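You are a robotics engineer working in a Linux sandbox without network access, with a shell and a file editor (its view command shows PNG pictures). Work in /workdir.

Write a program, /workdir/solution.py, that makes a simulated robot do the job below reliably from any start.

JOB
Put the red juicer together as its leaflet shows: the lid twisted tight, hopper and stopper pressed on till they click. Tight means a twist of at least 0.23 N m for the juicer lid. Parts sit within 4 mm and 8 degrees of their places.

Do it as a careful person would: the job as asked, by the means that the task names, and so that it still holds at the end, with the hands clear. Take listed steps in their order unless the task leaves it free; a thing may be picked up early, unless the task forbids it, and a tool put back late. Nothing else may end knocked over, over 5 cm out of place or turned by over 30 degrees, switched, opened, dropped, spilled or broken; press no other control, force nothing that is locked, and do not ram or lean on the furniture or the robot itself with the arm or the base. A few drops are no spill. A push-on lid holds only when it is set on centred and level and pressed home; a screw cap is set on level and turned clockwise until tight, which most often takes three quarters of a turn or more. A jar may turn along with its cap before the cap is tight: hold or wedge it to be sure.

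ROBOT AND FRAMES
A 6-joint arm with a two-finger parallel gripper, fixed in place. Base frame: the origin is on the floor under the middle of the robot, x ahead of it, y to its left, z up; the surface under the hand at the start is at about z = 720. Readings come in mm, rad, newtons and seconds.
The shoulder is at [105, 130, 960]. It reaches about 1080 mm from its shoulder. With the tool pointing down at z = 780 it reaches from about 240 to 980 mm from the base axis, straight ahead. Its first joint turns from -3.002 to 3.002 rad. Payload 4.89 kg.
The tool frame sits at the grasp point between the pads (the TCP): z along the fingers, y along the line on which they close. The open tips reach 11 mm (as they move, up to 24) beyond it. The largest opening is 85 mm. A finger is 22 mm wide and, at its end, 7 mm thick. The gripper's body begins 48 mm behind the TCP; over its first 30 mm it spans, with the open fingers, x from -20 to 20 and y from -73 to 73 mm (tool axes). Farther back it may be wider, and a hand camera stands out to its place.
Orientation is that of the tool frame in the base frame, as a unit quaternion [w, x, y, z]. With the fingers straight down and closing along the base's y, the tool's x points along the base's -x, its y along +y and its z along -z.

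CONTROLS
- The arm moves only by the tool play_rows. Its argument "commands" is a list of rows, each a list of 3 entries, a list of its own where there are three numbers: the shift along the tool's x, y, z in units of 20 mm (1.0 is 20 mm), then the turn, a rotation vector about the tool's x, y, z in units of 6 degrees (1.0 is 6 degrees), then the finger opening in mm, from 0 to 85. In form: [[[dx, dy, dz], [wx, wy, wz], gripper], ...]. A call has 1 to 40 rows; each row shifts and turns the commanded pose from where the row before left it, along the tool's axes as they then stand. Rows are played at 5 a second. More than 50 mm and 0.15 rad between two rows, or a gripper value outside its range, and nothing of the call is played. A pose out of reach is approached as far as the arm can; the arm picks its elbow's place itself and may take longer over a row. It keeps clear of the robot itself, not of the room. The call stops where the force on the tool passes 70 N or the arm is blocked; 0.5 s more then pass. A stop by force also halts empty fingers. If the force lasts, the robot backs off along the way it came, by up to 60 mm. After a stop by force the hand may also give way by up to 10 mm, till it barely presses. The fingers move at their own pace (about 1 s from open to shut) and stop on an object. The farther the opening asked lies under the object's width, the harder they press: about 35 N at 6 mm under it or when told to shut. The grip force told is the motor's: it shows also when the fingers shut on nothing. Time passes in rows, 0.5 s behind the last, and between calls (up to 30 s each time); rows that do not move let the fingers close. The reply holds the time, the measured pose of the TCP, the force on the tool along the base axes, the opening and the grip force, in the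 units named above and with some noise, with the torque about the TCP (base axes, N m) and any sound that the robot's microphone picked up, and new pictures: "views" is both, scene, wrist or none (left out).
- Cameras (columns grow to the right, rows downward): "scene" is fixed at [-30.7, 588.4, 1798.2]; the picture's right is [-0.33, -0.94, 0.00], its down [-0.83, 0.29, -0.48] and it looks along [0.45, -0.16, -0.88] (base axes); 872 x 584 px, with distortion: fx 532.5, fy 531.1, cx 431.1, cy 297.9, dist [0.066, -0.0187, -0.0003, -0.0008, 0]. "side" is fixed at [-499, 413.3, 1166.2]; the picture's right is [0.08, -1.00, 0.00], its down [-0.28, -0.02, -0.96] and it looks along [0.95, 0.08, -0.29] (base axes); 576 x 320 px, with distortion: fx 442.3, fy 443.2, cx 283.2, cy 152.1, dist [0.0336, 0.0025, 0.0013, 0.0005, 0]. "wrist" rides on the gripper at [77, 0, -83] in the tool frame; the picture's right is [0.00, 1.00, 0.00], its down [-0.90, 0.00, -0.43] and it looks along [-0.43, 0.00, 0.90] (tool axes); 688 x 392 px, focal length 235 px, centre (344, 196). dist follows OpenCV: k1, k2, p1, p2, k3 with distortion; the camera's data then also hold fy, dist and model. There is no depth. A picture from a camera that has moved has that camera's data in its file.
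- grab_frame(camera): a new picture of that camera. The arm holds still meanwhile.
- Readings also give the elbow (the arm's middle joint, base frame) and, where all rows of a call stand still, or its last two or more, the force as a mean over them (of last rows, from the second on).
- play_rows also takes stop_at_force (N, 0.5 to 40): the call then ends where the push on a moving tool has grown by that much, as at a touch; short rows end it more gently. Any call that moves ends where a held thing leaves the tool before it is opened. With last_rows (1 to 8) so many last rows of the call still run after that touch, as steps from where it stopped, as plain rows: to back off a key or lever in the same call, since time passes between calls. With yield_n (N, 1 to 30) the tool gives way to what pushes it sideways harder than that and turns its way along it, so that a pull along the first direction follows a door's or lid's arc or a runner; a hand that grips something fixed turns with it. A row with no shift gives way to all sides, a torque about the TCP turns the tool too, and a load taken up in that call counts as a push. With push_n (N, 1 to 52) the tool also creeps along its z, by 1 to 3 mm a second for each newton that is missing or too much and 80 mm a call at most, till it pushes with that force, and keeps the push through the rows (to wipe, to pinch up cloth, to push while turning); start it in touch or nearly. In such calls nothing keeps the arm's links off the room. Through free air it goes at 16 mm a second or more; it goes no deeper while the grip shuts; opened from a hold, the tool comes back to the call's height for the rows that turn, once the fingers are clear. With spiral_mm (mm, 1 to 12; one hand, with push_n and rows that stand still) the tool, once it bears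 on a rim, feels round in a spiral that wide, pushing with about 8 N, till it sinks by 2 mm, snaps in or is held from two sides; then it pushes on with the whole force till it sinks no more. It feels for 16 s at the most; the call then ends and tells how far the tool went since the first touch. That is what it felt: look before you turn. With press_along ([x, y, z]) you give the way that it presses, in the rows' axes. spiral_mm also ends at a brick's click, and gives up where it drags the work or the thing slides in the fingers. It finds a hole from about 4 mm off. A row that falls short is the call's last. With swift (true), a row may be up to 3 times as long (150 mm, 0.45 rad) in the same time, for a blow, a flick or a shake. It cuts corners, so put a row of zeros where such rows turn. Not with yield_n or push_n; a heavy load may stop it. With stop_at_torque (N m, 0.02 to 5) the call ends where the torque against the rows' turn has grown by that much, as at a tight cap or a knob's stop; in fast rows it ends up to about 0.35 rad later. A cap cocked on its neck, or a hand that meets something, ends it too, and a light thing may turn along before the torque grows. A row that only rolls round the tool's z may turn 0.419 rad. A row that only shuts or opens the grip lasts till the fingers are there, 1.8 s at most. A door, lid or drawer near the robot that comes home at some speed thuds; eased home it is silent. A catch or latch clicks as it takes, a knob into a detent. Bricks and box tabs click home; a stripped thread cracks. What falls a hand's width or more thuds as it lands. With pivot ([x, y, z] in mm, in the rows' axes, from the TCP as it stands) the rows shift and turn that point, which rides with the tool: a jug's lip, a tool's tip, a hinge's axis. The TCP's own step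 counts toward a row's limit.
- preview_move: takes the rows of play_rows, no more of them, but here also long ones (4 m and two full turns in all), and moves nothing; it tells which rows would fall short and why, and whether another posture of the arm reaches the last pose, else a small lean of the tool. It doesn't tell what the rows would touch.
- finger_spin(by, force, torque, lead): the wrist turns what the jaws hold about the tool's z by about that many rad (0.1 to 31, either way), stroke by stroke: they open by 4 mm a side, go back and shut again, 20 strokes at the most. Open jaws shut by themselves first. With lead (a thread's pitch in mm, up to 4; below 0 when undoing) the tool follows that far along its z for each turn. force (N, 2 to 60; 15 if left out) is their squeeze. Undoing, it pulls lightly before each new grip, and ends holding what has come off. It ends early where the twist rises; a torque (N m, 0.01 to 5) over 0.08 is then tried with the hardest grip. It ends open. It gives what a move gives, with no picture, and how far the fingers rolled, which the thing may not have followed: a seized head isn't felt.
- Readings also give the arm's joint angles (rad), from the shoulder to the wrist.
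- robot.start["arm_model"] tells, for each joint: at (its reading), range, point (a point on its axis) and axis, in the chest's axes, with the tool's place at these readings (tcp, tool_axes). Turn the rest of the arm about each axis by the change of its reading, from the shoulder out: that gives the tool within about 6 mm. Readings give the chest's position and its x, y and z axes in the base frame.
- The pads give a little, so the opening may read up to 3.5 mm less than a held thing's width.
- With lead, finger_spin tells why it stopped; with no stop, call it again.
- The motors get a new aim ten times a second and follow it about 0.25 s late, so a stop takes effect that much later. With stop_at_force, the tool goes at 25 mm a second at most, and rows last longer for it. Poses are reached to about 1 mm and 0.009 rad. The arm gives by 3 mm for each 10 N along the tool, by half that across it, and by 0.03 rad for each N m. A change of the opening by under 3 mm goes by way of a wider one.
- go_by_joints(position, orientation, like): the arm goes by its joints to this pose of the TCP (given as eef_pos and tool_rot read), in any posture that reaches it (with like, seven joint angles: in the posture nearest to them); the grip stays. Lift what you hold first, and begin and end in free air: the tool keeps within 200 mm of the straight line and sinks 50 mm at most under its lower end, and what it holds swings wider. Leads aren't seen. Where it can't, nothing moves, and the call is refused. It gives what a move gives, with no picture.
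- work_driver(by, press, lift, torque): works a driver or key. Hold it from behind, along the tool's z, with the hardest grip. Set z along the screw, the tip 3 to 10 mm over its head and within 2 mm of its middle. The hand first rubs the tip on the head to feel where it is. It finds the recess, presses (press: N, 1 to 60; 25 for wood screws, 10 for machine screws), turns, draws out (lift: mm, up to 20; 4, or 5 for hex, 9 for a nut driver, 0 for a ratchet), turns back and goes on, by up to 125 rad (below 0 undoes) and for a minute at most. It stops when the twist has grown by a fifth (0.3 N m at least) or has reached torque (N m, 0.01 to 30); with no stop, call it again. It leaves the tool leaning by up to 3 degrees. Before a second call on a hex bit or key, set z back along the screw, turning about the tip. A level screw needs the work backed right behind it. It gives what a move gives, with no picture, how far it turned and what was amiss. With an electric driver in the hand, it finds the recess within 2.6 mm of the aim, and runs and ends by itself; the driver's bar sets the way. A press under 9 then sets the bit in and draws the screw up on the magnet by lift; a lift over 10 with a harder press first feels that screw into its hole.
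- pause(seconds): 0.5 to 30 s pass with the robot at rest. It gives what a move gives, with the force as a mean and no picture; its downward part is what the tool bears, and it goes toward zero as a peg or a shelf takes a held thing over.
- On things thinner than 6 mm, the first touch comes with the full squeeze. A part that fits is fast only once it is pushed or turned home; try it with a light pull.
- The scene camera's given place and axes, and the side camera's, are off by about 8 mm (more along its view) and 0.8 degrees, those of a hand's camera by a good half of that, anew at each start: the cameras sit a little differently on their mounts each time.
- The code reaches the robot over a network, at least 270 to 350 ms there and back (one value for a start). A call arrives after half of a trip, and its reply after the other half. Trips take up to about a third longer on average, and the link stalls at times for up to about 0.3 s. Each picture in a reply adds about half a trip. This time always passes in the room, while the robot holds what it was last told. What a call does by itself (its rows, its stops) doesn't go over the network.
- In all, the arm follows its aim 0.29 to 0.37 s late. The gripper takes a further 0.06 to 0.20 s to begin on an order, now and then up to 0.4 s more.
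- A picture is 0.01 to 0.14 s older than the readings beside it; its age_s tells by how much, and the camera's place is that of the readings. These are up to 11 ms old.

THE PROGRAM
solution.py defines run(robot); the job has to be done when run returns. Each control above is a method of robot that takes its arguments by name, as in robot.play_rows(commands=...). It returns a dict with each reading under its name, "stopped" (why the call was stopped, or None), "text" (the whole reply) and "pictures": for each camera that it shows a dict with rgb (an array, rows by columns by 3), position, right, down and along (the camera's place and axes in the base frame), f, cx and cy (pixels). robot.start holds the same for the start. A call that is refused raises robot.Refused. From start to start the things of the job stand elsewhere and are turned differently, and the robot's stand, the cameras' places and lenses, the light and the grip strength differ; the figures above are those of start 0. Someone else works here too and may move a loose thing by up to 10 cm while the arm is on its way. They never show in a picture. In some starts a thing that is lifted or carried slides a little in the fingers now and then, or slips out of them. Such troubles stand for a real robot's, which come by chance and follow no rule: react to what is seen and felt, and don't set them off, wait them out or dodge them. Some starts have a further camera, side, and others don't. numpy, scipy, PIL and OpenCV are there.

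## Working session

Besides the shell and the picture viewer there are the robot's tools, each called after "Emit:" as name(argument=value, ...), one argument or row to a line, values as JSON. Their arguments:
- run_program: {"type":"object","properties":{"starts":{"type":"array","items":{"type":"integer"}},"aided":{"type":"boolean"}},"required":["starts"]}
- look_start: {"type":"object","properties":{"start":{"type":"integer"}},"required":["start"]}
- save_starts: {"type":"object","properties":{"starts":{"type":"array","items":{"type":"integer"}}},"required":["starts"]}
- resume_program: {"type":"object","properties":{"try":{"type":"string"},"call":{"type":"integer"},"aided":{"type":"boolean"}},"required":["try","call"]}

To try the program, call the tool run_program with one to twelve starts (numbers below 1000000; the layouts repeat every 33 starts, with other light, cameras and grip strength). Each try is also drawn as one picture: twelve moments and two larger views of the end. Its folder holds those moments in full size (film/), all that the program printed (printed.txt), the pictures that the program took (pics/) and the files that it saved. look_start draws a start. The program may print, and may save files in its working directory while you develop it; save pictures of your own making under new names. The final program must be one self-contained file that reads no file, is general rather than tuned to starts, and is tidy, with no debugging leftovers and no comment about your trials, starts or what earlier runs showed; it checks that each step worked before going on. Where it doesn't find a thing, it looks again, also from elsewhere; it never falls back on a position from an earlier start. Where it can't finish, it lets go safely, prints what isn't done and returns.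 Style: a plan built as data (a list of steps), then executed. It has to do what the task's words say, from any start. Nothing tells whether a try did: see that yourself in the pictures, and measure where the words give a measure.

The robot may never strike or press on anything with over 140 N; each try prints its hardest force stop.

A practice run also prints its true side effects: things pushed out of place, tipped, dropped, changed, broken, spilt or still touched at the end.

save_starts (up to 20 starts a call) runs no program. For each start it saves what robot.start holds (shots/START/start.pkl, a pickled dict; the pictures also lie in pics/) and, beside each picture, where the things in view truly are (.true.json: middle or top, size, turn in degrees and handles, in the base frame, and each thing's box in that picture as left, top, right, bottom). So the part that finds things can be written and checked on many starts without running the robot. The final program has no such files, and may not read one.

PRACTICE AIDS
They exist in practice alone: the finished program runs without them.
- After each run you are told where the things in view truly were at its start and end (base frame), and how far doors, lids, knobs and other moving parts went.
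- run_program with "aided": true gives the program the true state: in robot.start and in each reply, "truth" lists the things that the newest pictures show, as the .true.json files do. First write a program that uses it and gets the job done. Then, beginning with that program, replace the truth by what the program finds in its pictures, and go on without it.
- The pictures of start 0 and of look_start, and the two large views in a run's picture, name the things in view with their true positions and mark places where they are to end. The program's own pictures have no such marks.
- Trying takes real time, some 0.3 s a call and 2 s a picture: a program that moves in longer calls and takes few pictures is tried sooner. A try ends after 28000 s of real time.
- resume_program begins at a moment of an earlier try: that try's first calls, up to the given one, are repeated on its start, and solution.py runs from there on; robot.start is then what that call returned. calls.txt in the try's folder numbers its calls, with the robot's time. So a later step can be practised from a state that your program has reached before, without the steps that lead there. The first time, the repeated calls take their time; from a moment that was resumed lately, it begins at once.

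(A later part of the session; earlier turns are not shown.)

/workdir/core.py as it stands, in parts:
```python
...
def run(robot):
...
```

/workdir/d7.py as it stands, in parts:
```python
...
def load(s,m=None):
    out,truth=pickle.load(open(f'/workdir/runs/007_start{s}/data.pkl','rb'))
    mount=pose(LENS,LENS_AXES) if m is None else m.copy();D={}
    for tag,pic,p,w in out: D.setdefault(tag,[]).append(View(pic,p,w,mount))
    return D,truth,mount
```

Emit:
run_program(
  starts=[225,226,227,228,229,230,231,232,233,234,235,236],
  aided=false,
)

```text
start 225: the program ran to its end; ended at 804 s after 218 calls; force stops 0; side effects: none; picture: runs/040_start225/film.png
truly, at the start (base frame, mm): juice jug middle [767.0, 238.0, 772.0], turned -33.0 degrees; pulp cup middle [751.0, 574.0, 770.0], turned -159.0 degrees; froth sieve middle [622.0, 288.0, 739.0], turned -60.0 degrees; juicer bowl middle [364.0, 842.0, 762.0], turned -45.0 degrees; hub seal middle [316.0, 606.0, 733.0], turned 61.0 degrees; wiper frame middle [131.0, 900.0, 753.0], turned -150.0 degrees; strainer cone middle [697.0, 371.0, 765.0], turned 140.0 degrees; juicer auger middle [674.0, 658.0, 758.0], turned -11.0 degrees; food pusher middle [271.0, 479.0, 764.0], turned -177.0 degrees; juicer lid middle [192.0, 641.0, 770.0], turned 37.0 degrees; feed hopper middle [911.0, 301.0, 750.0], turned -28.0 degrees; drip stopper middle [509.0, 294.0, 731.0], turned -24.0 degrees
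truly, at the end (base frame, mm): juice jug middle [618.0, 498.0, 782.0], turned -45.0 degrees; pulp cup middle [454.0, 660.0, 782.0], turned 134.0 degrees; froth sieve middle [617.0, 497.0, 825.0], turned -44.0 degrees; juicer bowl middle [538.0, 577.0, 897.0], turned -44.0 degrees; hub seal middle [536.0, 578.0, 873.0], turned 63.0 degrees; wiper frame middle [537.0, 576.0, 894.0], turned -150.0 degrees; strainer cone middle [535.0, 577.0, 905.0], turned 141.0 degrees; juicer auger middle [536.0, 578.0, 912.0], turned -33.0 degrees; food pusher middle [537.0, 577.0, 1003.0], turned -177.0 degrees; juicer lid middle [536.0, 578.0, 961.0], turned -51.0 degrees; feed hopper middle [536.0, 578.0, 1012.0], turned -29.0 degrees; drip stopper middle [605.0, 511.0, 886.0], turned 67.0 degrees
The juicer is put together.

start 226: the program ran to its end; ended at 791 s after 212 calls; force stops 0; side effects: none; picture: runs/040_start226/film.png
truly, at the start (base frame, mm): juice jug middle [763.0, 265.0, 772.0], turned 23.0 degrees; pulp cup middle [980.0, 232.0, 772.0], turned -36.0 degrees; froth sieve middle [639.0, 257.0, 739.0], turned -45.0 degrees; juicer bowl middle [435.0, 771.0, 762.0], turned -45.0 degrees; hub seal middle [307.0, 510.0, 730.0], turned 44.0 degrees; wiper frame middle [204.0, 740.0, 754.0], turned -165.0 degrees; strainer cone middle [898.0, 434.0, 763.0], turned 109.0 degrees; juicer auger middle [454.0, 299.0, 754.0], turned -3.0 degrees; food pusher middle [514.0, 387.0, 772.0], turned -137.0 degrees; juicer lid middle [345.0, 635.0, 770.0], turned -45.0 degrees; feed hopper middle [723.0, 129.0, 750.0], turned -141.0 degrees; drip stopper middle [561.0, 195.0, 731.0], turned 64.0 degrees
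truly, at the end (base frame, mm): juice jug middle [688.0, 425.0, 782.0], turned -45.0 degrees; pulp cup middle [526.0, 588.0, 782.0], turned -45.0 degrees; froth sieve middle [689.0, 424.0, 825.0], turned -45.0 degrees; juicer bowl middle [608.0, 506.0, 897.0], turned -44.0 degrees; hub seal middle [607.0, 507.0, 873.0], turned 46.0 degrees; wiper frame middle [608.0, 507.0, 894.0], turned -162.0 degrees; strainer cone middle [606.0, 508.0, 905.0], turned 109.0 degrees; juicer auger middle [607.0, 508.0, 912.0], turned 8.0 degrees; food pusher middle [607.0, 507.0, 1003.0], turned -107.0 degrees; juicer lid middle [607.0, 507.0, 961.0], turned -134.0 degrees; feed hopper middle [607.0, 507.0, 1012.0], turned -111.0 degrees; drip stopper middle [676.0, 440.0, 886.0], turned 169.0 degrees
The juicer is put together.

start 227: the program ran to its end; ended at 865 s after 250 calls; force stops 0; side effects: none; picture: runs/040_start227/film.png
truly, at the start (base frame, mm): juice jug middle [718.0, 121.0, 772.0], turned -33.0 degrees; pulp cup middle [942.0, 211.0, 770.0], turned -51.0 degrees; froth sieve middle [499.0, 138.0, 731.0], turned 61.0 degrees; juicer bowl middle [364.0, 771.0, 762.0], turned -45.0 degrees; hub seal middle [416.0, 298.0, 725.0], turned 99.0 degrees; wiper frame middle [146.0, 751.0, 754.0], turned -93.0 degrees; strainer cone middle [716.0, 325.0, 765.0], turned 136.0 degrees; juicer auger middle [273.0, 452.0, 758.0], turned -107.0 degrees; food pusher middle [326.0, 304.0, 764.0], turned 134.0 degrees; juicer lid middle [265.0, 623.0, 770.0], turned -54.0 degrees; feed hopper middle [802.0, 483.0, 742.0], turned -118.0 degrees; drip stopper middle [605.0, 269.0, 739.0], turned -172.0 degrees
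truly, at the end (base frame, mm): juice jug middle [617.0, 426.0, 782.0], turned 135.0 degrees; pulp cup middle [455.0, 591.0, 782.0], turned -45.0 degrees; froth sieve middle [618.0, 425.0, 825.0], turned -45.0 degrees; juicer bowl middle [537.0, 506.0, 897.0], turned -45.0 degrees; hub seal middle [535.0, 507.0, 873.0], turned 102.0 degrees; wiper frame middle [535.0, 508.0, 894.0], turned -89.0 degrees; strainer cone middle [536.0, 508.0, 905.0], turned 136.0 degrees; juicer auger middle [536.0, 507.0, 912.0], turned -105.0 degrees; food pusher middle [535.0, 507.0, 1003.0], turned 134.0 degrees; juicer lid middle [536.0, 507.0, 961.0], turned -142.0 degrees; feed hopper middle [536.0, 507.0, 1012.0], turned -117.0 degrees; drip stopper middle [604.0, 440.0, 886.0], turned -82.0 degrees
the juice jug has slipped out
the arm was stopped on its way (stopped in row 8: the held thing left the tool; the commanded pose is now the measured one)
The juicer is put together.

start 228: the program ran to its end; ended at 855 s after 253 calls; force stops 0; side effects: none; picture: runs/040_start228/film.png
truly, at the start (base frame, mm): juice jug middle [788.0, 262.0, 772.0], turned 162.0 degrees; pulp cup middle [718.0, 177.0, 772.0], turned 9.0 degrees; froth sieve middle [845.0, 470.0, 737.0], turned -116.0 degrees; juicer bowl middle [435.0, 771.0, 762.0], turned -45.0 degrees; hub seal middle [425.0, 303.0, 725.0], turned -33.0 degrees; wiper frame middle [175.0, 747.0, 754.0], turned -38.0 degrees; strainer cone middle [945.0, 384.0, 763.0], turned -47.0 degrees; juicer auger middle [537.0, 397.0, 762.0], turned -60.0 degrees; food pusher middle [291.0, 433.0, 764.0], turned -75.0 degrees; juicer lid middle [345.0, 635.0, 770.0], turned -45.0 degrees; feed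 hopper middle [962.0, 187.0, 750.0], turned 168.0 degrees; drip stopper middle [658.0, 631.0, 739.0], turned -76.0 degrees
truly, at the end (base frame, mm): juice jug middle [688.0, 426.0, 782.0], turned 135.0 degrees; pulp cup middle [525.0, 589.0, 782.0], turned -45.0 degrees; froth sieve middle [689.0, 427.0, 825.0], turned 136.0 degrees; juicer bowl middle [608.0, 507.0, 897.0], turned -44.0 degrees; hub seal middle [606.0, 507.0, 873.0], turned -33.0 degrees; wiper frame middle [606.0, 509.0, 894.0], turned -36.0 degrees; strainer cone middle [606.0, 508.0, 905.0], turned -42.0 degrees; juicer auger middle [607.0, 508.0, 912.0], turned -57.0 degrees; food pusher middle [606.0, 507.0, 1003.0], turned -59.0 degrees; juicer lid middle [606.0, 508.0, 961.0], turned -135.0 degrees; feed hopper middle [606.0, 508.0, 1012.0], turned -178.0 degrees; drip stopper middle [675.0, 441.0, 886.0], turned 14.0 degrees
truly, parts that move: brown box front bottom flap turns from 90 (shut) to 0 (open) degrees: 0 at the start, 0 to 0 on the way, 0 at the end
the froth sieve does not sit in its place
The juicer is put together.

start 229: the program ran to its end; ended at 811 s after 218 calls; force stops 0; side effects: none; picture: runs/040_start229/film.png
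truly, at the start (base frame, mm): juice jug middle [823.0, -333.0, 772.0], turned -101.0 degrees; pulp cup middle [761.0, -516.0, 772.0], turned 140.0 degrees; froth sieve middle [564.0, -143.0, 736.0], turned -66.0 degrees; juicer bowl middle [853.0, 238.0, 762.0], turned -90.0 degrees; hub seal middle [550.0, -301.0, 725.0], turned -178.0 degrees; wiper frame middle [673.0, 381.0, 754.0], turned -156.0 degrees; strainer cone middle [955.0, -186.0, 762.0], turned -3.0 degrees; juicer auger middle [912.0, -48.0, 762.0], turned -86.0 degrees; food pusher middle [643.0, -287.0, 772.0], turned 172.0 degrees; juicer lid middle [616.0, 212.0, 770.0], turned 23.0 degrees; feed hopper middle [912.0, -563.0, 746.0], turned 70.0 degrees; drip stopper middle [647.0, -418.0, 739.0], turned 74.0 degrees
truly, at the end (base frame, mm): juice jug middle [788.0, -185.0, 782.0], turned 90.0 degrees; pulp cup middle [787.0, 45.0, 782.0], turned 90.0 degrees; froth sieve middle [788.0, -185.0, 825.0], turned -89.0 degrees; juicer bowl middle [787.0, -72.0, 897.0], turned -90.0 degrees; hub seal middle [787.0, -70.0, 873.0], turned -180.0 degrees; wiper frame middle [787.0, -71.0, 894.0], turned -153.0 degrees; strainer cone middle [787.0, -70.0, 905.0], turned -3.0 degrees; juicer auger middle [788.0, -70.0, 912.0], turned -86.0 degrees; food pusher middle [786.0, -70.0, 1003.0], turned 173.0 degrees; juicer lid middle [787.0, -70.0, 961.0], turned -67.0 degrees; feed hopper middle [787.0, -70.0, 1012.0], turned 70.0 degrees; drip stopper middle [788.0, -166.0, 886.0], turned 178.0 degrees
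The juicer is put together.

start 230: the program ran to its end; ended at 950 s after 249 calls; force stops 0; side effects: none; picture: runs/040_start230/film.png
truly, at the start (base frame, mm): juice jug middle [845.0, 132.0, 772.0], turned -140.0 degrees; pulp cup middle [877.0, 486.0, 772.0], turned -140.0 degrees; froth sieve middle [502.0, 421.0, 739.0], turned 36.0 degrees; juicer bowl middle [506.0, 771.0, 762.0], turned -45.0 degrees; hub seal middle [595.0, 207.0, 725.0], turned 165.0 degrees; wiper frame middle [235.0, 801.0, 752.0], turned 119.0 degrees; strainer cone middle [808.0, 252.0, 765.0], turned -57.0 degrees; juicer auger middle [443.0, 496.0, 762.0], turned -144.0 degrees; food pusher middle [779.0, 675.0, 741.0], turned -23.0 degrees; juicer lid middle [416.0, 635.0, 770.0], turned -45.0 degrees; feed hopper middle [1086.0, 299.0, 748.0], turned -34.0 degrees; drip stopper middle [714.0, 214.0, 739.0], turned -119.0 degrees
truly, at the end (base frame, mm): juice jug middle [758.0, 426.0, 782.0], turned 135.0 degrees; pulp cup middle [595.0, 590.0, 782.0], turned 135.0 degrees; froth sieve middle [758.0, 426.0, 825.0], turned -45.0 degrees; juicer bowl middle [679.0, 506.0, 897.0], turned -45.0 degrees; hub seal middle [677.0, 506.0, 873.0], turned 164.0 degrees; wiper frame middle [678.0, 505.0, 894.0], turned 120.0 degrees; strainer cone middle [678.0, 506.0, 905.0], turned -44.0 degrees; juicer auger middle [678.0, 508.0, 912.0], turned -156.0 degrees; food pusher middle [677.0, 507.0, 1003.0], turned -49.0 degrees; juicer lid middle [677.0, 507.0, 961.0], turned -134.0 degrees; feed hopper middle [677.0, 507.0, 1012.0], turned -35.0 degrees; drip stopper middle [745.0, 439.0, 886.0], turned -14.0 degrees
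the arm was stopped on its way (stopped in row 8: the held thing left the tool; the commanded pose is now the measured one)
The juicer is put together.

start 231: the program ran to its end; ended at 776 s after 209 calls; force stops 0; side effects: none; picture: runs/040_start231/film.png
truly, at the start (base frame, mm): juice jug middle [598.0, 168.0, 772.0], turned 120.0 degrees; pulp cup middle [664.0, 32.0, 772.0], turned -67.0 degrees; froth sieve middle [409.0, 267.0, 738.0], turned 20.0 degrees; juicer bowl middle [400.0, 665.0, 762.0], turned -45.0 degrees; hub seal middle [762.0, 366.0, 733.0], turned 41.0 degrees; wiper frame middle [165.0, 616.0, 754.0], turned -132.0 degrees; strainer cone middle [877.0, 317.0, 762.0], turned 128.0 degrees; juicer auger middle [470.0, 181.0, 758.0], turned 127.0 degrees; food pusher middle [368.0, 358.0, 772.0], turned -3.0 degrees; juicer lid middle [293.0, 500.0, 770.0], turned 73.0 degrees; feed hopper middle [999.0, 165.0, 747.0], turned 130.0 degrees; drip stopper middle [780.0, 69.0, 739.0], turned 14.0 degrees; juicer base middle [571.0, 402.0, 815.0], turned -45.0 degrees; oak board middle [540.0, 384.0, 724.0], turned -45.0 degrees; packing ring middle [547.0, 235.0, 733.0], turned 135.0 degrees
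truly, at the end (base frame, mm): juice jug middle [653.0, 320.0, 782.0], turned -45.0 degrees; pulp cup middle [489.0, 483.0, 782.0], turned 135.0 degrees; froth sieve middle [654.0, 320.0, 825.0], turned -45.0 degrees; juicer bowl middle [573.0, 400.0, 897.0], turned -44.0 degrees; hub seal middle [572.0, 402.0, 873.0], turned 40.0 degrees; wiper frame middle [572.0, 401.0, 894.0], turned -131.0 degrees; strainer cone middle [571.0, 402.0, 905.0], turned 131.0 degrees; juicer auger middle [571.0, 402.0, 912.0], turned 130.0 degrees; food pusher middle [571.0, 401.0, 1003.0], turned -7.0 degrees; juicer lid middle [572.0, 402.0, 961.0], turned -15.0 degrees; feed hopper middle [572.0, 402.0, 1012.0], turned 131.0 degrees; drip stopper middle [640.0, 335.0, 886.0], turned 118.0 degrees
The juicer is put together.

start 232: the program ran to its end; ended at 800 s after 225 calls; force stops 0; side effects: none; picture: runs/040_start232/film.png
truly, at the start (base frame, mm): juice jug middle [610.0, 198.0, 770.0], turned -168.0 degrees; pulp cup middle [800.0, 293.0, 772.0], turned -137.0 degrees; froth sieve middle [384.0, 419.0, 736.0], turned -129.0 degrees; juicer bowl middle [344.0, 841.0, 762.0], turned 140.0 degrees; hub seal middle [700.0, 591.0, 733.0], turned -9.0 degrees; wiper frame middle [92.0, 803.0, 754.0], turned -23.0 degrees; strainer cone middle [721.0, 390.0, 765.0], turned 161.0 degrees; juicer auger middle [275.0, 532.0, 759.0], turned -91.0 degrees; food pusher middle [437.0, 283.0, 764.0], turned -8.0 degrees; juicer lid middle [243.0, 691.0, 770.0], turned 140.0 degrees; feed hopper middle [948.0, 371.0, 747.0], turned -115.0 degrees; drip stopper middle [525.0, 733.0, 739.0], turned 32.0 degrees
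truly, at the end (base frame, mm): juice jug middle [617.0, 497.0, 782.0], turned 135.0 degrees; pulp cup middle [455.0, 659.0, 782.0], turned 136.0 degrees; froth sieve middle [618.0, 497.0, 825.0], turned 135.0 degrees; juicer bowl middle [538.0, 577.0, 897.0], turned -44.0 degrees; wiper frame middle [537.0, 577.0, 894.0], turned -20.0 degrees; strainer cone middle [537.0, 578.0, 905.0], turned 162.0 degrees; juicer auger middle [536.0, 578.0, 912.0], turned -92.0 degrees; food pusher middle [536.0, 577.0, 1003.0], turned -8.0 degrees; juicer lid middle [536.0, 578.0, 962.0], turned 53.0 degrees; feed hopper middle [536.0, 578.0, 1012.0], turned -116.0 degrees; drip stopper middle [605.0, 511.0, 886.0], turned 167.0 degrees
The juicer is put together.

start 233: the program ran to its end; ended at 1387 s after 333 calls; force stops 0; side effects: none; picture: runs/040_start233/film.png
truly, at the start (base frame, mm): juice jug middle [720.0, 228.0, 772.0], turned 126.0 degrees; pulp cup middle [543.0, 303.0, 772.0], turned -59.0 degrees; froth sieve middle [339.0, 298.0, 731.0], turned 80.0 degrees; juicer bowl middle [329.0, 807.0, 762.0], turned -45.0 degrees; hub seal middle [495.0, 208.0, 725.0], turned 120.0 degrees; wiper frame middle [97.0, 865.0, 753.0], turned -112.0 degrees; strainer cone middle [745.0, 526.0, 762.0], turned 115.0 degrees; juicer auger middle [244.0, 399.0, 754.0], turned 144.0 degrees; food pusher middle [705.0, 600.0, 742.0], turned 148.0 degrees; juicer lid middle [191.0, 621.0, 770.0], turned -77.0 degrees; feed hopper middle [840.0, 276.0, 750.0], turned -112.0 degrees; drip stopper middle [756.0, 400.0, 739.0], turned 42.0 degrees; packing ring middle [476.0, 377.0, 733.0], turned 135.0 degrees; juicer base middle [501.0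, 543.0, 815.0], turned -45.0 degrees
truly, at the end (base frame, mm): juice jug middle [581.0, 462.0, 782.0], turned -45.0 degrees; pulp cup middle [419.0, 625.0, 782.0], turned 135.0 degrees; froth sieve middle [581.0, 462.0, 825.0], turned -45.0 degrees; juicer bowl middle [502.0, 541.0, 897.0], turned -46.0 degrees; hub seal middle [501.0, 543.0, 873.0], turned 122.0 degrees; wiper frame middle [502.0, 542.0, 894.0], turned -115.0 degrees; strainer cone middle [501.0, 543.0, 905.0], turned 116.0 degrees; juicer auger middle [501.0, 543.0, 912.0], turned 137.0 degrees; food pusher middle [500.0, 543.0, 1003.0], turned 139.0 degrees; juicer lid middle [501.0, 543.0, 962.0], turned -165.0 degrees; feed hopper middle [501.0, 543.0, 1012.0], turned -100.0 degrees; drip stopper middle [568.0, 474.0, 886.0], turned -123.0 degrees
The juicer is put together.

start 234: the program ran to its end; ended at 904 s after 250 calls; force stops 0; side effects: none; picture: runs/040_start234/film.png
truly, at the start (base frame, mm): juice jug middle [689.0, 594.0, 768.0], turned -22.0 degrees; pulp cup middle [645.0, 168.0, 772.0], turned -116.0 degrees; froth sieve middle [501.0, 228.0, 736.0], turned -108.0 degrees; juicer bowl middle [329.0, 807.0, 762.0], turned -45.0 degrees; hub seal middle [424.0, 399.0, 733.0], turned -121.0 degrees; wiper frame middle [83.0, 824.0, 754.0], turned 41.0 degrees; strainer cone middle [738.0, 405.0, 765.0], turned -45.0 degrees; juicer auger middle [589.0, 665.0, 759.0], turned 63.0 degrees; food pusher middle [148.0, 478.0, 764.0], turned 132.0 degrees; juicer lid middle [251.0, 664.0, 770.0], turned 53.0 degrees; feed hopper middle [890.0, 316.0, 750.0], turned -69.0 degrees; drip stopper middle [600.0, 361.0, 739.0], turned 50.0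 degrees; packing ring middle [476.0, 377.0, 733.0], turned 135.0 degrees; juicer base middle [501.0, 543.0, 815.0], turned -45.0 degrees
truly, at the end (base frame, mm): juice jug middle [581.0, 463.0, 782.0], turned 135.0 degrees; pulp cup middle [419.0, 624.0, 782.0], turned 135.0 degrees; froth sieve middle [581.0, 464.0, 825.0], turned -45.0 degrees; juicer bowl middle [501.0, 542.0, 897.0], turned -44.0 degrees; hub seal middle [500.0, 543.0, 873.0], turned 180.0 degrees; wiper frame middle [501.0, 543.0, 894.0], turned 41.0 degrees; strainer cone middle [500.0, 543.0, 905.0], turned -87.0 degrees; juicer auger middle [500.0, 543.0, 912.0], turned 65.0 degrees; food pusher middle [500.0, 542.0, 1003.0], turned 131.0 degrees; juicer lid middle [500.0, 543.0, 962.0], turned -35.0 degrees; feed hopper middle [500.0, 543.0, 1012.0], turned -70.0 degrees
the arm was stopped on its way (stopped in row 12: the held thing left the tool; the commanded pose is now the measured one)
the strainer is no longer where it was
The juicer is put together.

start 235: the program ran to its end; ended at 1099 s after 286 calls; force stops 0; side effects: none; picture: runs/040_start235/film.png
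truly, at the start (base frame, mm): juice jug middle [833.0, -136.0, 771.0], turned -34.0 degrees; pulp cup middle [597.0, -479.0, 772.0], turned 169.0 degrees; froth sieve middle [668.0, -333.0, 739.0], turned -73.0 degrees; juicer bowl middle [753.0, 238.0, 762.0], turned -90.0 degrees; hub seal middle [437.0, -12.0, 725.0], turned -71.0 degrees; wiper frame middle [600.0, 378.0, 754.0], turned 83.0 degrees; strainer cone middle [843.0, -330.0, 762.0], turned 145.0 degrees; juicer auger middle [438.0, -158.0, 754.0], turned -28.0 degrees; food pusher middle [525.0, -355.0, 772.0], turned -164.0 degrees; juicer lid middle [507.0, 191.0, 770.0], turned -11.0 degrees; feed hopper middle [808.0, -538.0, 748.0], turned -21.0 degrees; drip stopper middle [563.0, 31.0, 739.0], turned -40.0 degrees
truly, at the end (base frame, mm): juice jug middle [688.0, -185.0, 782.0], turned -90.0 degrees; pulp cup middle [689.0, 45.0, 782.0], turned 90.0 degrees; froth sieve middle [689.0, -184.0, 825.0], turned -89.0 degrees; juicer bowl middle [688.0, -72.0, 897.0], turned -89.0 degrees; hub seal middle [688.0, -70.0, 873.0], turned -72.0 degrees; wiper frame middle [689.0, -72.0, 894.0], turned 83.0 degrees; strainer cone middle [688.0, -70.0, 905.0], turned 147.0 degrees; juicer auger middle [688.0, -70.0, 912.0], turned -29.0 degrees; food pusher middle [688.0, -71.0, 1003.0], turned -162.0 degrees; juicer lid middle [688.0, -70.0, 961.0], turned -100.0 degrees; feed hopper middle [688.0, -70.0, 1012.0], turned -21.0 degrees; drip stopper middle [689.0, -166.0, 886.0], turned 60.0 degrees; juicer base middle [688.0, -70.0, 815.0], turned -90.0 degrees; packing ring middle [553.0, -170.0, 733.0], turned 90.0 degrees; oak board middle [653.0, -60.0, 724.0], turned -90.0 degrees
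the stopper does not sit in its place
The juicer is put together.

start 236: the program ran to its end; ended at 834 s after 211 calls; force stops 0; side effects: none; picture: runs/040_start236/film.png
truly, at the start (base frame, mm): juice jug middle [613.0, 278.0, 772.0], turned -155.0 degrees; pulp cup middle [723.0, 236.0, 772.0], turned -64.0 degrees; froth sieve middle [723.0, 571.0, 739.0], turned 57.0 degrees; juicer bowl middle [329.0, 878.0, 762.0], turned -45.0 degrees; hub seal middle [201.0, 604.0, 729.0], turned -35.0 degrees; wiper frame middle [77.0, 933.0, 752.0], turned 22.0 degrees; strainer cone middle [677.0, 433.0, 765.0], turned -115.0 degrees; juicer auger middle [343.0, 469.0, 760.0], turned -139.0 degrees; food pusher middle [418.0, 338.0, 741.0], turned 131.0 degrees; juicer lid middle [163.0, 729.0, 770.0], turned -117.0 degrees; feed hopper middle [906.0, 405.0, 749.0], turned 63.0 degrees; drip stopper middle [359.0, 568.0, 739.0], turned 83.0 degrees; juicer base middle [501.0, 614.0, 815.0], turned -45.0 degrees; packing ring middle [476.0, 448.0, 733.0], turned 135.0 degrees; oak board middle [469.0, 596.0, 724.0], turned -45.0 degrees
truly, at the end (base frame, mm): juice jug middle [582.0, 531.0, 782.0], turned 135.0 degrees; pulp cup middle [420.0, 695.0, 782.0], turned 135.0 degrees; froth sieve middle [584.0, 531.0, 825.0], turned -45.0 degrees; juicer bowl middle [502.0, 612.0, 897.0], turned -44.0 degrees; hub seal middle [500.0, 613.0, 873.0], turned -34.0 degrees; wiper frame middle [502.0, 613.0, 894.0], turned 17.0 degrees; strainer cone middle [501.0, 613.0, 905.0], turned -117.0 degrees; juicer auger middle [501.0, 614.0, 912.0], turned -155.0 degrees; food pusher middle [501.0, 614.0, 1003.0], turned -93.0 degrees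; juicer lid middle [501.0, 613.0, 962.0], turned 157.0 degrees; feed hopper middle [501.0, 613.0, 1012.0], turned 63.0 degrees; drip stopper middle [570.0, 547.0, 886.0], turned 133.0 degrees
The juicer is put together.
```

```bash
cd /workdir; cp solution.py solution_safe.py; ls runs/040_start234 runs/040_start234/film; ls runs/040_start234/pics | tail -30; tail -30 runs/040_start234/calls.txt | cut -c1-260; for d in runs/040_start*; do echo $d clicks $(grep -ci click $d/calls.txt) spins $(grep -c finger_spin $d/calls.txt); done; grep finger_spin runs/040_start234/calls.txt | cut -c1-400; cat src/d_arm.py | sed -n 75,172p
```

```text
runs/040_start234:
calls.txt
film
film.png
pics
printed.txt
solution.py

runs/040_start234/film:
00_0s.png
01_35s.png
02_63s.png
03_129s.png
04_165s.png
05_217s.png
06_294s.png
07_385s.png
08_482s.png
09_594s.png
10_737s.png
11_904s.png
267_wrist.json
267_wrist.png
268_wrist.json
268_wrist.png
270_wrist.json
270_wrist.png
271_wrist.json
271_wrist.png
273_wrist.json
273_wrist.png
275_wrist.json
275_wrist.png
276_wrist.json
276_wrist.png
280_wrist.json
280_wrist.png
282_wrist.json
282_wrist.png
285_wrist.json
285_wrist.png
286_wrist.json
286_wrist.png
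289_wrist.json
289_wrist.png
290_wrist.json
290_wrist.png
292_wrist.json
292_wrist.png
293_wrist.json
293_wrist.png
221 797.1 s play_rows
222 799.2 s play_rows
223 803.5 s play_rows
224 808.3 s play_rows
225 813.5 s play_rows
226 821.9 s play_rows
227 824.3 s play_rows
228 829.6 s play_rows
229 832.4 s play_rows
230 833.9 s play_rows
231 836.3 s play_rows
232 838.0 s play_rows
233 842.2 s play_rows
234 844.1 s play_rows
235 845.5 s play_rows
236 846.9 s play_rows
237 848.2 s play_rows
238 851.0 s play_rows
239 852.4 s play_rows
240 854.3 s play_rows
241 857.1 s play_rows
242 859.3 s play_rows
243 863.1 s play_rows
244 872.9 s play_rows
245 874.3 s play_rows
246 877.9 s play_rows
247 888.4 s play_rows
248 890.9 s play_rows
249 896.9 s play_rows
250 904.0 s play_rows
runs/040_start225 clicks 0 spins 2
runs/040_start226 clicks 0 spins 2
runs/040_start227 clicks 0 spins 2
runs/040_start228 clicks 0 spins 2
runs/040_start229 clicks 0 spins 2
runs/040_start230 clicks 0 spins 2
runs/040_start231 clicks 0 spins 2
runs/040_start232 clicks 0 spins 2
runs/040_start233 clicks 0 spins 2
runs/040_start234 clicks 0 spins 2
runs/040_start235 clicks 0 spins 2
runs/040_start236 clicks 0 spins 2
186 683.5 s finger_spin
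187 697.6 s finger_spin
        rolls, least = self.roll(np.array([start, end])), min(self.margin(start), self.margin(end), 0) - 5
        for arc in (0.0, heading(end[:3, 3] - self.foot) - heading(start[:3, 3] - self.foot)):
            last = self.swept(-arc) @ end
            turned = angle(start[:3, 2], last[:3, 2]) + abs(rolls[1] - rolls[0]) + abs(arc)
            count = int(max(length(end[:3, 3] - start[:3, 3]) / step, turned / degrees)) + 1
            tilt = cv2.Rodrigues(swing(start[:3, 2], last[:3, 2]))[0].ravel()
            poses = [self.swept(t * arc) @ self.tool(start[:3, 3] + t * (last - start)[:3, 3],
                                                     spin(t * tilt) @ start[:3, 2], np.interp(t, (0, 1), rolls))
                     for t in np.arange(1, count + 1) / count]
            if self.margin(np.array(poses)).min() > least:
                break
        return poses


class Arm:
    """Moves the tool through poses and keeps the newest readings."""

    def __init__(self, robot):
        self.robot, self.kinematics = robot, Kinematics(robot.start)
        self.mount = pose(LENS, LENS_AXES)
        self.opening, self.clicked, self.popped = 85.0, False, False
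        self.note(robot.start)
        self.aim = self.tool.copy()

    def note(self, reply):
        self.clicked |= "snap" in reply["text"] or "click" in reply["text"]
        self.popped |= "pop" in reply["text"]
        w, x, y, z = reply["tool_rot"]
        self.tool = pose(reply["eef_pos"], Rotation.from_quat([x, y, z, w]).as_matrix())
        self.width, self.stopped = reply["gripper_width"], reply["stopped"]
        picture = reply["pictures"].get("wrist")
        self.view = picture and View(picture, reply["eef_pos"], self.width, self.mount)
        if picture:
            self.tool = self.view.tool

    def order(self, control, **arguments):
        try:
            self.note(getattr(self.robot, control)(**arguments))
        except self.robot.Refused as refusal:
            raise Trouble(f"a move was refused ({refusal})") from refusal

    def rows(self, poses):
        rows, last = [], self.aim
        for target in poses:
            step = inverse(last) @ target
            rotation = Rotation.from_matrix(step[:3, :3]).as_rotvec(degrees=True)
            count = int(max(length(step[:3, 3]) / 48, length(rotation) / 8.4)) + 1
            for index in range(count):
                way = step[:3, 3] @ spin(np.radians(rotation) * index / count)
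                rows.append([(way / count / 20).tolist(), (rotation / count / 6).tolist(), float(self.opening)])
            last = target
        return rows

    def follow(self, poses, look=False, **options):
        """Pass through the poses; gives False if the arm was stopped on the way."""
        rows = self.rows([*poses, poses[-1]] if look else poses)
        for first in range(0, len(rows), 40):
            views = "wrist" if look and first + 40 >= len(rows) else "none"
            self.order("play_rows", commands=rows[first:first + 40], views=views, **options)
            if self.stopped:
                self.aim = self.tool.copy()
                return False
        self.aim = poses[-1].copy()
        if length(self.tool[:3, 3] - self.aim[:3, 3]) > 4 or options.get("push_n"):
            self.aim = self.tool.copy()
        return True

    def look(self):
        self.follow([self.aim], look=True)
        return self.view

    def toward(self, target):
        """The aim that takes the measured pose to the target."""
        return target @ inverse(self.tool) @ self.aim

    def settle(self, target, point, within=0.5):
        """Go to a pose nearby, and correct till a point of the tool frame lies where it should, seen from above."""
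        for attempt in range(5):
            error = carry(self.tool, point) - carry(target, point)
            if length(error[:2]) < within * (1 + 0.15 * attempt) and abs(error[2]) < 2:
                break
            aim = self.toward(target)
            if not self.follow([aim, aim], stop_at_force=6):
                break

    def set_fingers(self, opening, rows=2):
        self.opening = float(np.clip(opening, 0, 85))
        self.follow([self.aim] * rows)

    def push(self, way, force, poses=None, **options):
        """Bear on something along a direction of the base frame, standing still or passing through poses."""
        self.follow(poses or [self.aim] * 8, push_n=force, press_along=(way @ self.aim[:3, :3]).tolist(), **options)

    def twist(self, torque):
        """Screw on what stands between the fingers; gives whether the torque was reached."""
        self.order("finger_spin", by=8, force=30, torque=torque, lead=3)
        self.aim, self.opening = self.tool.copy(), self.width
        return "torque" in (self.stopped or "")
```

View /workdir/runs/040_start234/film.png

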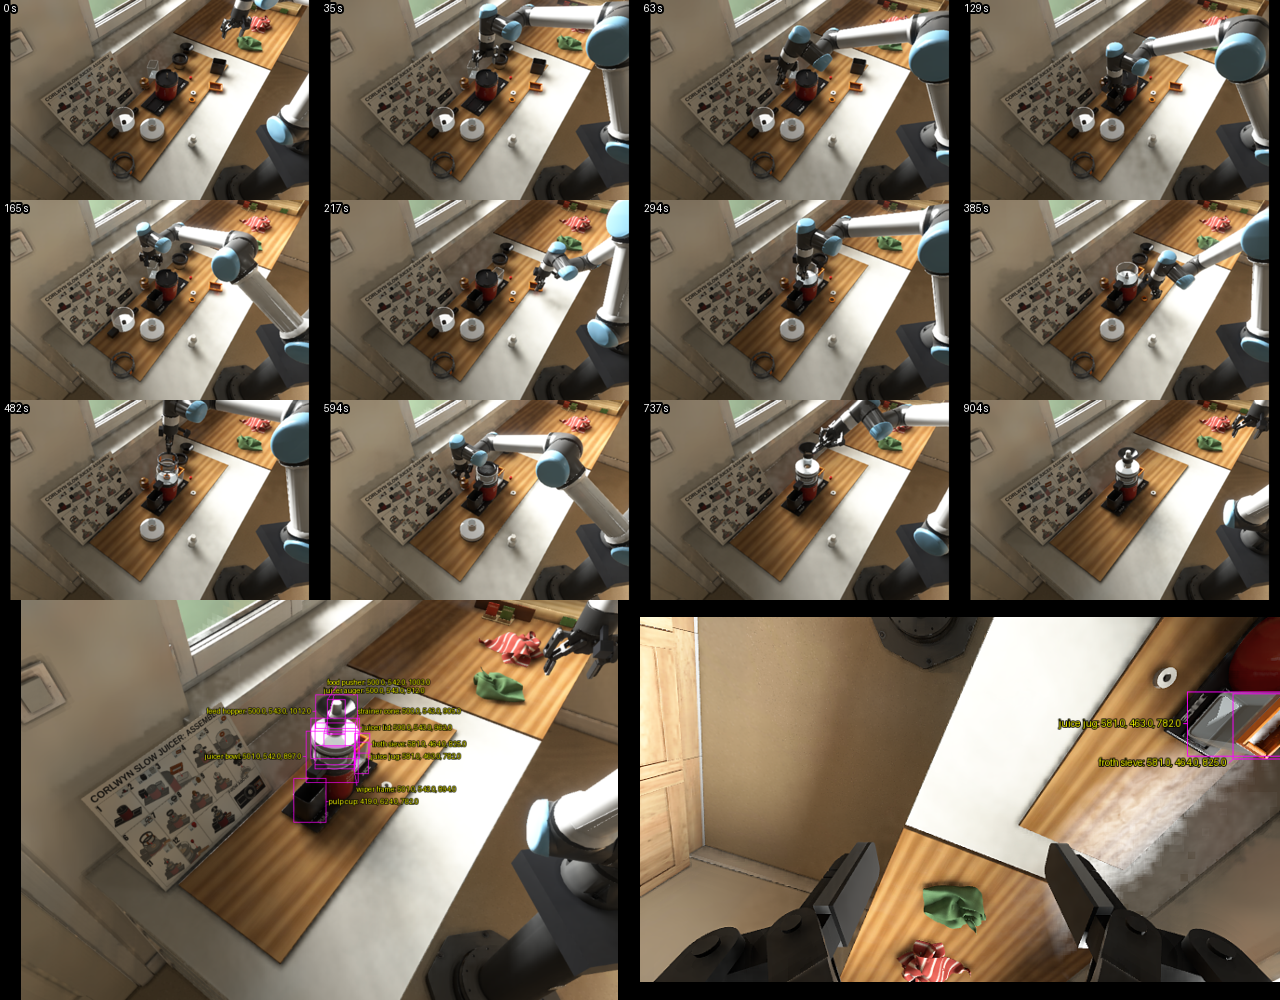

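```bash
cd /workdir && cat > t82.py <<'E'
import glob,json,numpy as np,cv2
def crops(run,point,half,keep):
    out=[]
    for j in sorted(glob.glob(f'runs/{run}/pics/*_wrist.json')):
        c=json.load(open(j));d=np.array(point)-c['position'];z=d@c['along']
        if not 60<z<260: continue
        u,v=c['cx']+c['f']*(d@c['right'])/z,c['cy']+c['f']*(d@c['down'])/z
        n=int(j.split('/')[-1][:3])
        if 40<u<648 and 20<v<300 and keep(n,d/np.linalg.norm(d)):
            im=cv2.imread(j[:-4]+'png');h=half*c['f']/z;s=110/h
            x=cv2.warpAffine(im,np.array([[s,0,110-s*u],[0,s,110-s*v]]),(220,220),flags=cv2.INTER_CUBIC)
            cv2.drawMarker(x,(110,110),(0,255,0),0,8);cv2.putText(x,f'{run[-3:]} #{n}',(3,14),0,.5,(0,255,255));out.append(x)
    return out
a=crops('040_start234',(570,475,890),40,lambda n,d:n>255)[-6:]
b=crops('040_start232',(537,578,875),65,lambda n,d:n>75 and d[2]<-0.7)[:18]
ims=a+[np.zeros((220,220,3),np.uint8)]*(6-len(a))+b
ims+=[np.zeros((220,220,3),np.uint8)]*(-len(ims)%6)
cv2.imwrite('v/check040.png',np.vstack([np.hstack(ims[i:i+6]) for i in range(0,len(ims),6)]))
E
python3 t82.py
```

```text
(no output)
```

View /workdir/v/check040.png

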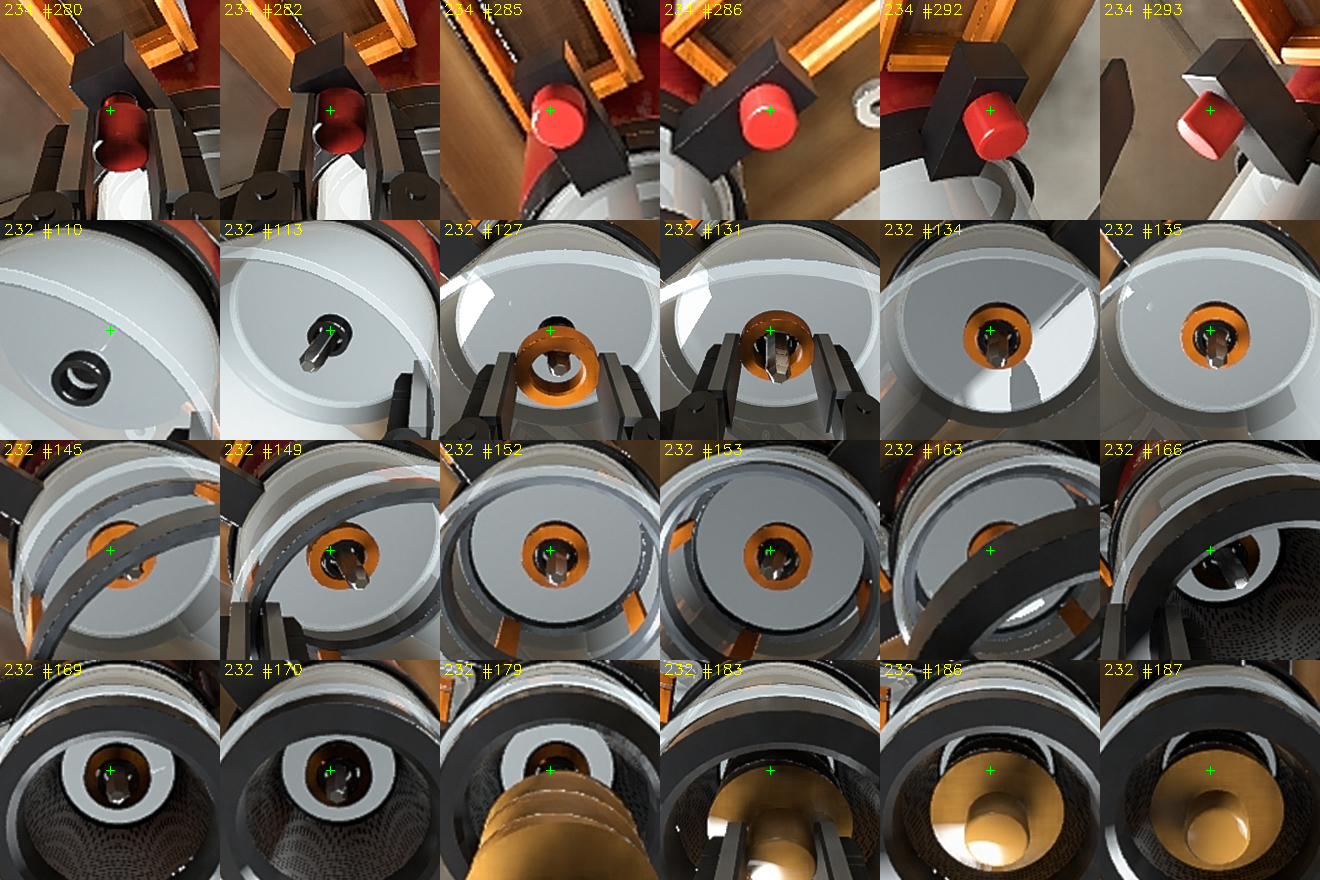

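```bash
cd /workdir && cat dbg.py | head -60; for d in runs/03[0128]_start*; do echo -n "$(basename $d):$(grep -ci 'snap\|click' $d/log.txt 2>/dev/null) "; done; echo; grep -i 'snap\|click' runs/038_start212/log.txt | cut -c1-300; cat runs/040_start234/pics/280_wrist.json
```

```text
import pickle,time,os,traceback,builtins
LOG=open('log.txt','w');SHOTS=[];VIEWS={};SPY=[None]
def log(*a): builtins.print(*a,file=LOG,flush=True)
def print(*a): log('!!!',*a);builtins.print(f'#{SPY[0].n}',' '.join(map(str,a))[:70])
def desc(T): return 'None' if T is None else f"{T[0,3]:.1f},{T[1,3]:.1f},{T[2,3]:.1f} y{heading(T[:3,0]):.0f} t{angle(T[:3,2],UP):.1f}"
def rel(A,B):
    D=inverse(A)@B;return f"{np.round(D[:3,3],1).tolist()} r{np.round(Rotation.from_matrix(D[:3,:3]).as_rotvec(degrees=True),1).tolist()}".replace(' ','')
class Spy:
    def __init__(s,robot): s.r=robot;s.Refused=robot.Refused;s.start=robot.start;s.n=0
    def __getattr__(s,k):
        def f(**a):
            r=getattr(s.r,k)(**a);s.n+=1
            extra=[l.split('; the comm')[0].replace('the force on the tool changed by as much as was asked','FORCE') for l in r['text'].split('\n') if l.split(':')[0] not in ('t','eef_pos','tool_rot','wrist_force','torque','gripper_width','grasp_force','joint angles','elbow','chest position','chest axes',"joints allow a turn about the tool's z of",'mean force') and 'pics/' not in l and l.strip()]
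            o=' '.join(f'{x[:4]}{y}' for x,y in a.items() if x not in('commands','views','press_along'))
            log(f"  #{s.n} {k[:4]}{len(a.get('commands',[]))}{'P' if r['pictures'] else ''} {o} "+f"{r.get('eef_pos')}F{r.get('wrist_force')}{'T'+str(r['torque']) if length(np.array(r['torque']))>.12 else ''}".replace(' ','')+f" w{r.get('gripper_width')}",*extra)
            if 'leant' in r['text'] or 'blocked' in r['text'].split('stopped')[-1]: builtins.print(f'#{s.n} LEANT/BLOCKED')
            if length(np.array(r['wrist_force']))>22: builtins.print(f'#{s.n} FORCE',r['wrist_force'])
            return r
        return f
def shot(tag,views,name,frame,room):
    for v in views:
        if id(v) not in VIEWS: VIEWS[id(v)]=(v,)
        SHOTS.append((f'{tag}#{v.n}',v.n,name,frame.copy(),[(k,p.copy()) for k,p in room.places.items() if k!=name]))
def wrap(cls,name,after=None,before=None):
    old=getattr(cls,name)
    def f(self,*a,**k):
        if before: before(self,*a,**k)
        r=old(self,*a,**k)
        if after: after(self,r,*a,**k)
        return r
    setattr(cls,name,f)
ALL={};VF=open('views.pkl','wb');import resource
def _v(s,r,*a,**k):
    s.n=SPY[0].n;pickle.dump((s.n,(cv2.imencode('.png',s.rgb)[1],s.tool,s.opening)),VF);VF.flush()
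wrap(View,'__init__',_v)
def shot(tag,views,name,frame,room):
    for v in views: SHOTS.append((tag,v.n,name,frame.copy(),[(k,p.copy()) for k,p in room.places.items() if k!=name]))
def _m(s,r,name,views,start=6,twins=1): name in s.room.places and log('measure',name,desc(s.room.places[name]),round(r,2));shot('m',views[-2 if len(views)==2 else -1:],name,s.room.places[name],s.room)
wrap(Eyes,'measure',_m)
wrap(Eyes,'calibrate',lambda s,r,f,v:log('calibrate',r,desc(f),desc(s.room.places.get('base')),rel(pose(LENS,LENS_AXES),s.arm.mount)))
wrap(Eyes,'survey',lambda s,r,names,*a:log('survey',a,'; '.join(f'{n} {desc(s.room.places.get(n))}' for n in names)))
wrap(Eyes,'search_round',lambda s,r,name,p,d,v=None,hint=None,least=0:log('search_round',name,np.round(p),d,r,desc(s.room.places.get(name))))
wrap(Eyes,'search_aloft',lambda s,r,name,p,v=():log('search_aloft',name,np.round(p),name in s.room.places,desc(s.room.places.get(name))))
def _r(s,r): log('inhand',rel(inverse(s.on_part),s.held),'at',desc(s.arm.tool@s.held),round(agreement(SHAPES[s.name],s.arm.tool@s.held,[s.arm.view],s.eyes.known()),2));shot('hand',[s.arm.view],s.name,s.arm.tool@s.held,s.room)
wrap(Hand,'remeasure',_r)
def _p(s,name,grip,on_part,views): s.on_part=on_part;log('pick',name,f'w{grip.width} pitch{angle(on_part[:3,2],-UP):.0f} roll{s.arm.kinematics.roll(s.room.places[name]@on_part):.0f}')
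wrap(Hand,'pick',None,_p)
wrap(Hand,'expect',None,lambda s,name,v:shot('exp',[v],name,s.room.places[name],s.room))
wrap(Hand,'lower',lambda s,r,seat:log('lowered',rel(seat.frame,s.arm.tool@s.held)),lambda s,seat:log('lower',desc(seat.frame),'drop',seat.drop))
wrap(Fitter,'carry_out',None,lambda s,st:log('=====',st.part))
wrap(Fitter,'set_aside',None,lambda s,n,v:print('aside',n))
wrap(Fitter,'aim_at_spout',lambda s,r:log('spout',desc(s.room.places['bowl']),heading(s.room.places['bowl'][:3,0])))
def _s(s,r,st):
    S=SHAPES[st.part];e=inverse(s.seat(st).frame)@s.room.places[st.part];o=carry(e,S.middle)-S.middle
    if length(o)<40: log('SITS',st.part,r,np.round(o,1),'tilt',round(float(angle(e[:3,2],UP)),1),'yaw',round(heading(e[:3,0]),1),'click',s.arm.clicked)
wrap(Fitter,'sits',_s)
FIT=[None]
wrap(Fitter,'__init__',lambda s,r,robot:FIT.__setitem__(0,s))
_run=run
def run(robot):
030_start173:34 030_start174:34 030_start175:34 030_start176:34 030_start177:34 030_start178:34 030_start179:34 030_start180:34 030_start181:34 030_start182:34 030_start183:35 030_start184:34 031_start185:34 031_start186:34 031_start187:34 031_start188:34 031_start189:29 031_start190:34 031_start191:36 031_start192:34 031_start193:34 031_start194:34 031_start195:34 031_start216:35 032_start196:34 032_start197:34 032_start198:34 032_start199:34 032_start200:4 032_start201:14 032_start202:34 032_start203:34 032_start204:34 032_start205:34 032_start208:34 032_start223:34 038_start207:34 038_start211:34 038_start212:34 038_start213:34 038_start214:34 038_start215:34 038_start217:34 038_start218:25 038_start219:34 038_start220:34 038_start221:34 038_start222:33 
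SITS pulp cup True [ 1.1  0.5 -0.3] tilt 0.0 yaw 0.4 click False
SITS pulp cup True [ 1.1  0.5 -0.3] tilt 0.0 yaw 0.4 click False
SITS juice jug True [-1.   0.8 -0. ] tilt 0.0 yaw 0.2 click False
SITS juice jug True [-1.   0.8 -0. ] tilt 0.0 yaw 0.2 click False
SITS froth sieve True [-0.1  1.1  0.3] tilt 0.0 yaw 0.1 click False
SITS froth sieve True [-0.1  1.1  0.3] tilt 0.0 yaw 0.1 click False
SITS bowl True [-0.2 -0.1 -0.4] tilt 0.0 yaw 0.3 click False
SITS bowl True [-0.2 -0.1 -0.4] tilt 0.0 yaw 0.3 click False
SITS hub seal True [-0.3 -0.2 -0.4] tilt 0.0 yaw -0.0 click False
SITS hub seal True [-0.3 -0.2 -0.4] tilt 0.0 yaw -0.0 click False
SITS wiper frame True [-0.6 -0.1  0. ] tilt 0.0 yaw 0.1 click False
SITS wiper frame True [-0.6 -0.1  0. ] tilt 0.0 yaw 0.1 click False
SITS strainer True [0.2 0.3 0.6] tilt 0.0 yaw 0.1 click False
SITS strainer True [0.2 0.3 0.6] tilt 0.0 yaw 0.1 click False
SITS auger True [-0.   0.2  0.5] tilt 0.0 yaw 0.3 click False
SITS auger True [-0.   0.2  0.5] tilt 0.0 yaw 0.3 click False
SITS lid True [-0.4 -0.   0.4] tilt 0.0 yaw -0.2 click False
SITS lid True [-0.4 -0.   0.4] tilt 0.0 yaw -0.2 click False
SITS lid True [ 0.5  0.5 -0.7] tilt 0.0 yaw -0.2 click False
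SITS lid True [ 0.5  0.5 -0.7] tilt 0.0 yaw -0.2 click False
  #184 play2P stop5 [557.9,420.3,1038.8]F[0.5,-1.4,-0.9] w4.8 heard: snap stopped in row 2: FORCE
SITS hopper True [-0.1 -0.4 -0.7] tilt 0.0 yaw 0.1 click True
SITS hopper True [-0.1 -0.4 -0.7] tilt 0.0 yaw 0.1 click True
SITS pusher True [-0.1 -0.   0.7] tilt 0.0 yaw 0.1 click False
SITS pusher True [-0.1 -0.   0.7] tilt 0.0 yaw 0.1 click False
  #214 play2P stop5 [641.2,400.4,912.2]F[1.8,-0.4,-1.3] w18.5 heard: snap stopped in row 2: FORCE
SITS stopper True [ 0.4 -0.2  0.3] tilt 0.0 yaw 104.8 click True
SITS stopper True [ 0.4 -0.2  0.3] tilt 0.0 yaw 104.8 click True
SITS pulp cup True [ 1.2  0.5 -0.7] tilt 0.0 yaw 0.1 click False
SITS pulp cup True [ 1.2  0.5 -0.7] tilt 0.0 yaw 0.1 click False
SITS pulp cup True [ 1.2  0.5 -0.7] tilt 0.0 yaw 0.1 click False
SITS froth sieve True [-0.2  1.5  0.2] tilt 0.0 yaw 0.0 click False
SITS froth sieve True [-0.2  1.5  0.2] tilt 0.0 yaw 0.0 click False
SITS froth sieve True [-0.2  1.5  0.2] tilt 0.0 yaw 0.0 click False
{"position": [591.3, 383.7, 985.7], "right": [-0.9656, -0.2599, -0.0037], "down": [-0.2097, 0.77, 0.6026], "along": [-0.1538, 0.5827, -0.798], "f": 235.2, "cx": 344.0, "cy": 196.0, "age_s": 0.048}
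```

```bash
cd /workdir && cat > t83.py <<'E'
import glob,sys,numpy as np,cv2
for run in sys.argv[1:]:
    fs=sorted(glob.glob(f'runs/040_start{run}/pics/*_wrist.png'))[15:];ims=[]
    for f in fs:
        x=cv2.resize(cv2.imread(f)[40:340,184:504],(112,105),interpolation=cv2.INTER_AREA);cv2.putText(x,f.split('/')[-1][:3],(2,11),0,.4,(0,255,255));ims.append(x)
    ims+=[0*ims[0]]*(-len(ims)%15)
    cv2.imwrite(f'v/all{run}.png',np.vstack([np.hstack(ims[i:i+15]) for i in range(0,len(ims),15)]))
E
python3 t83.py 227 230 233 234 235
```

```text
(no output)
```

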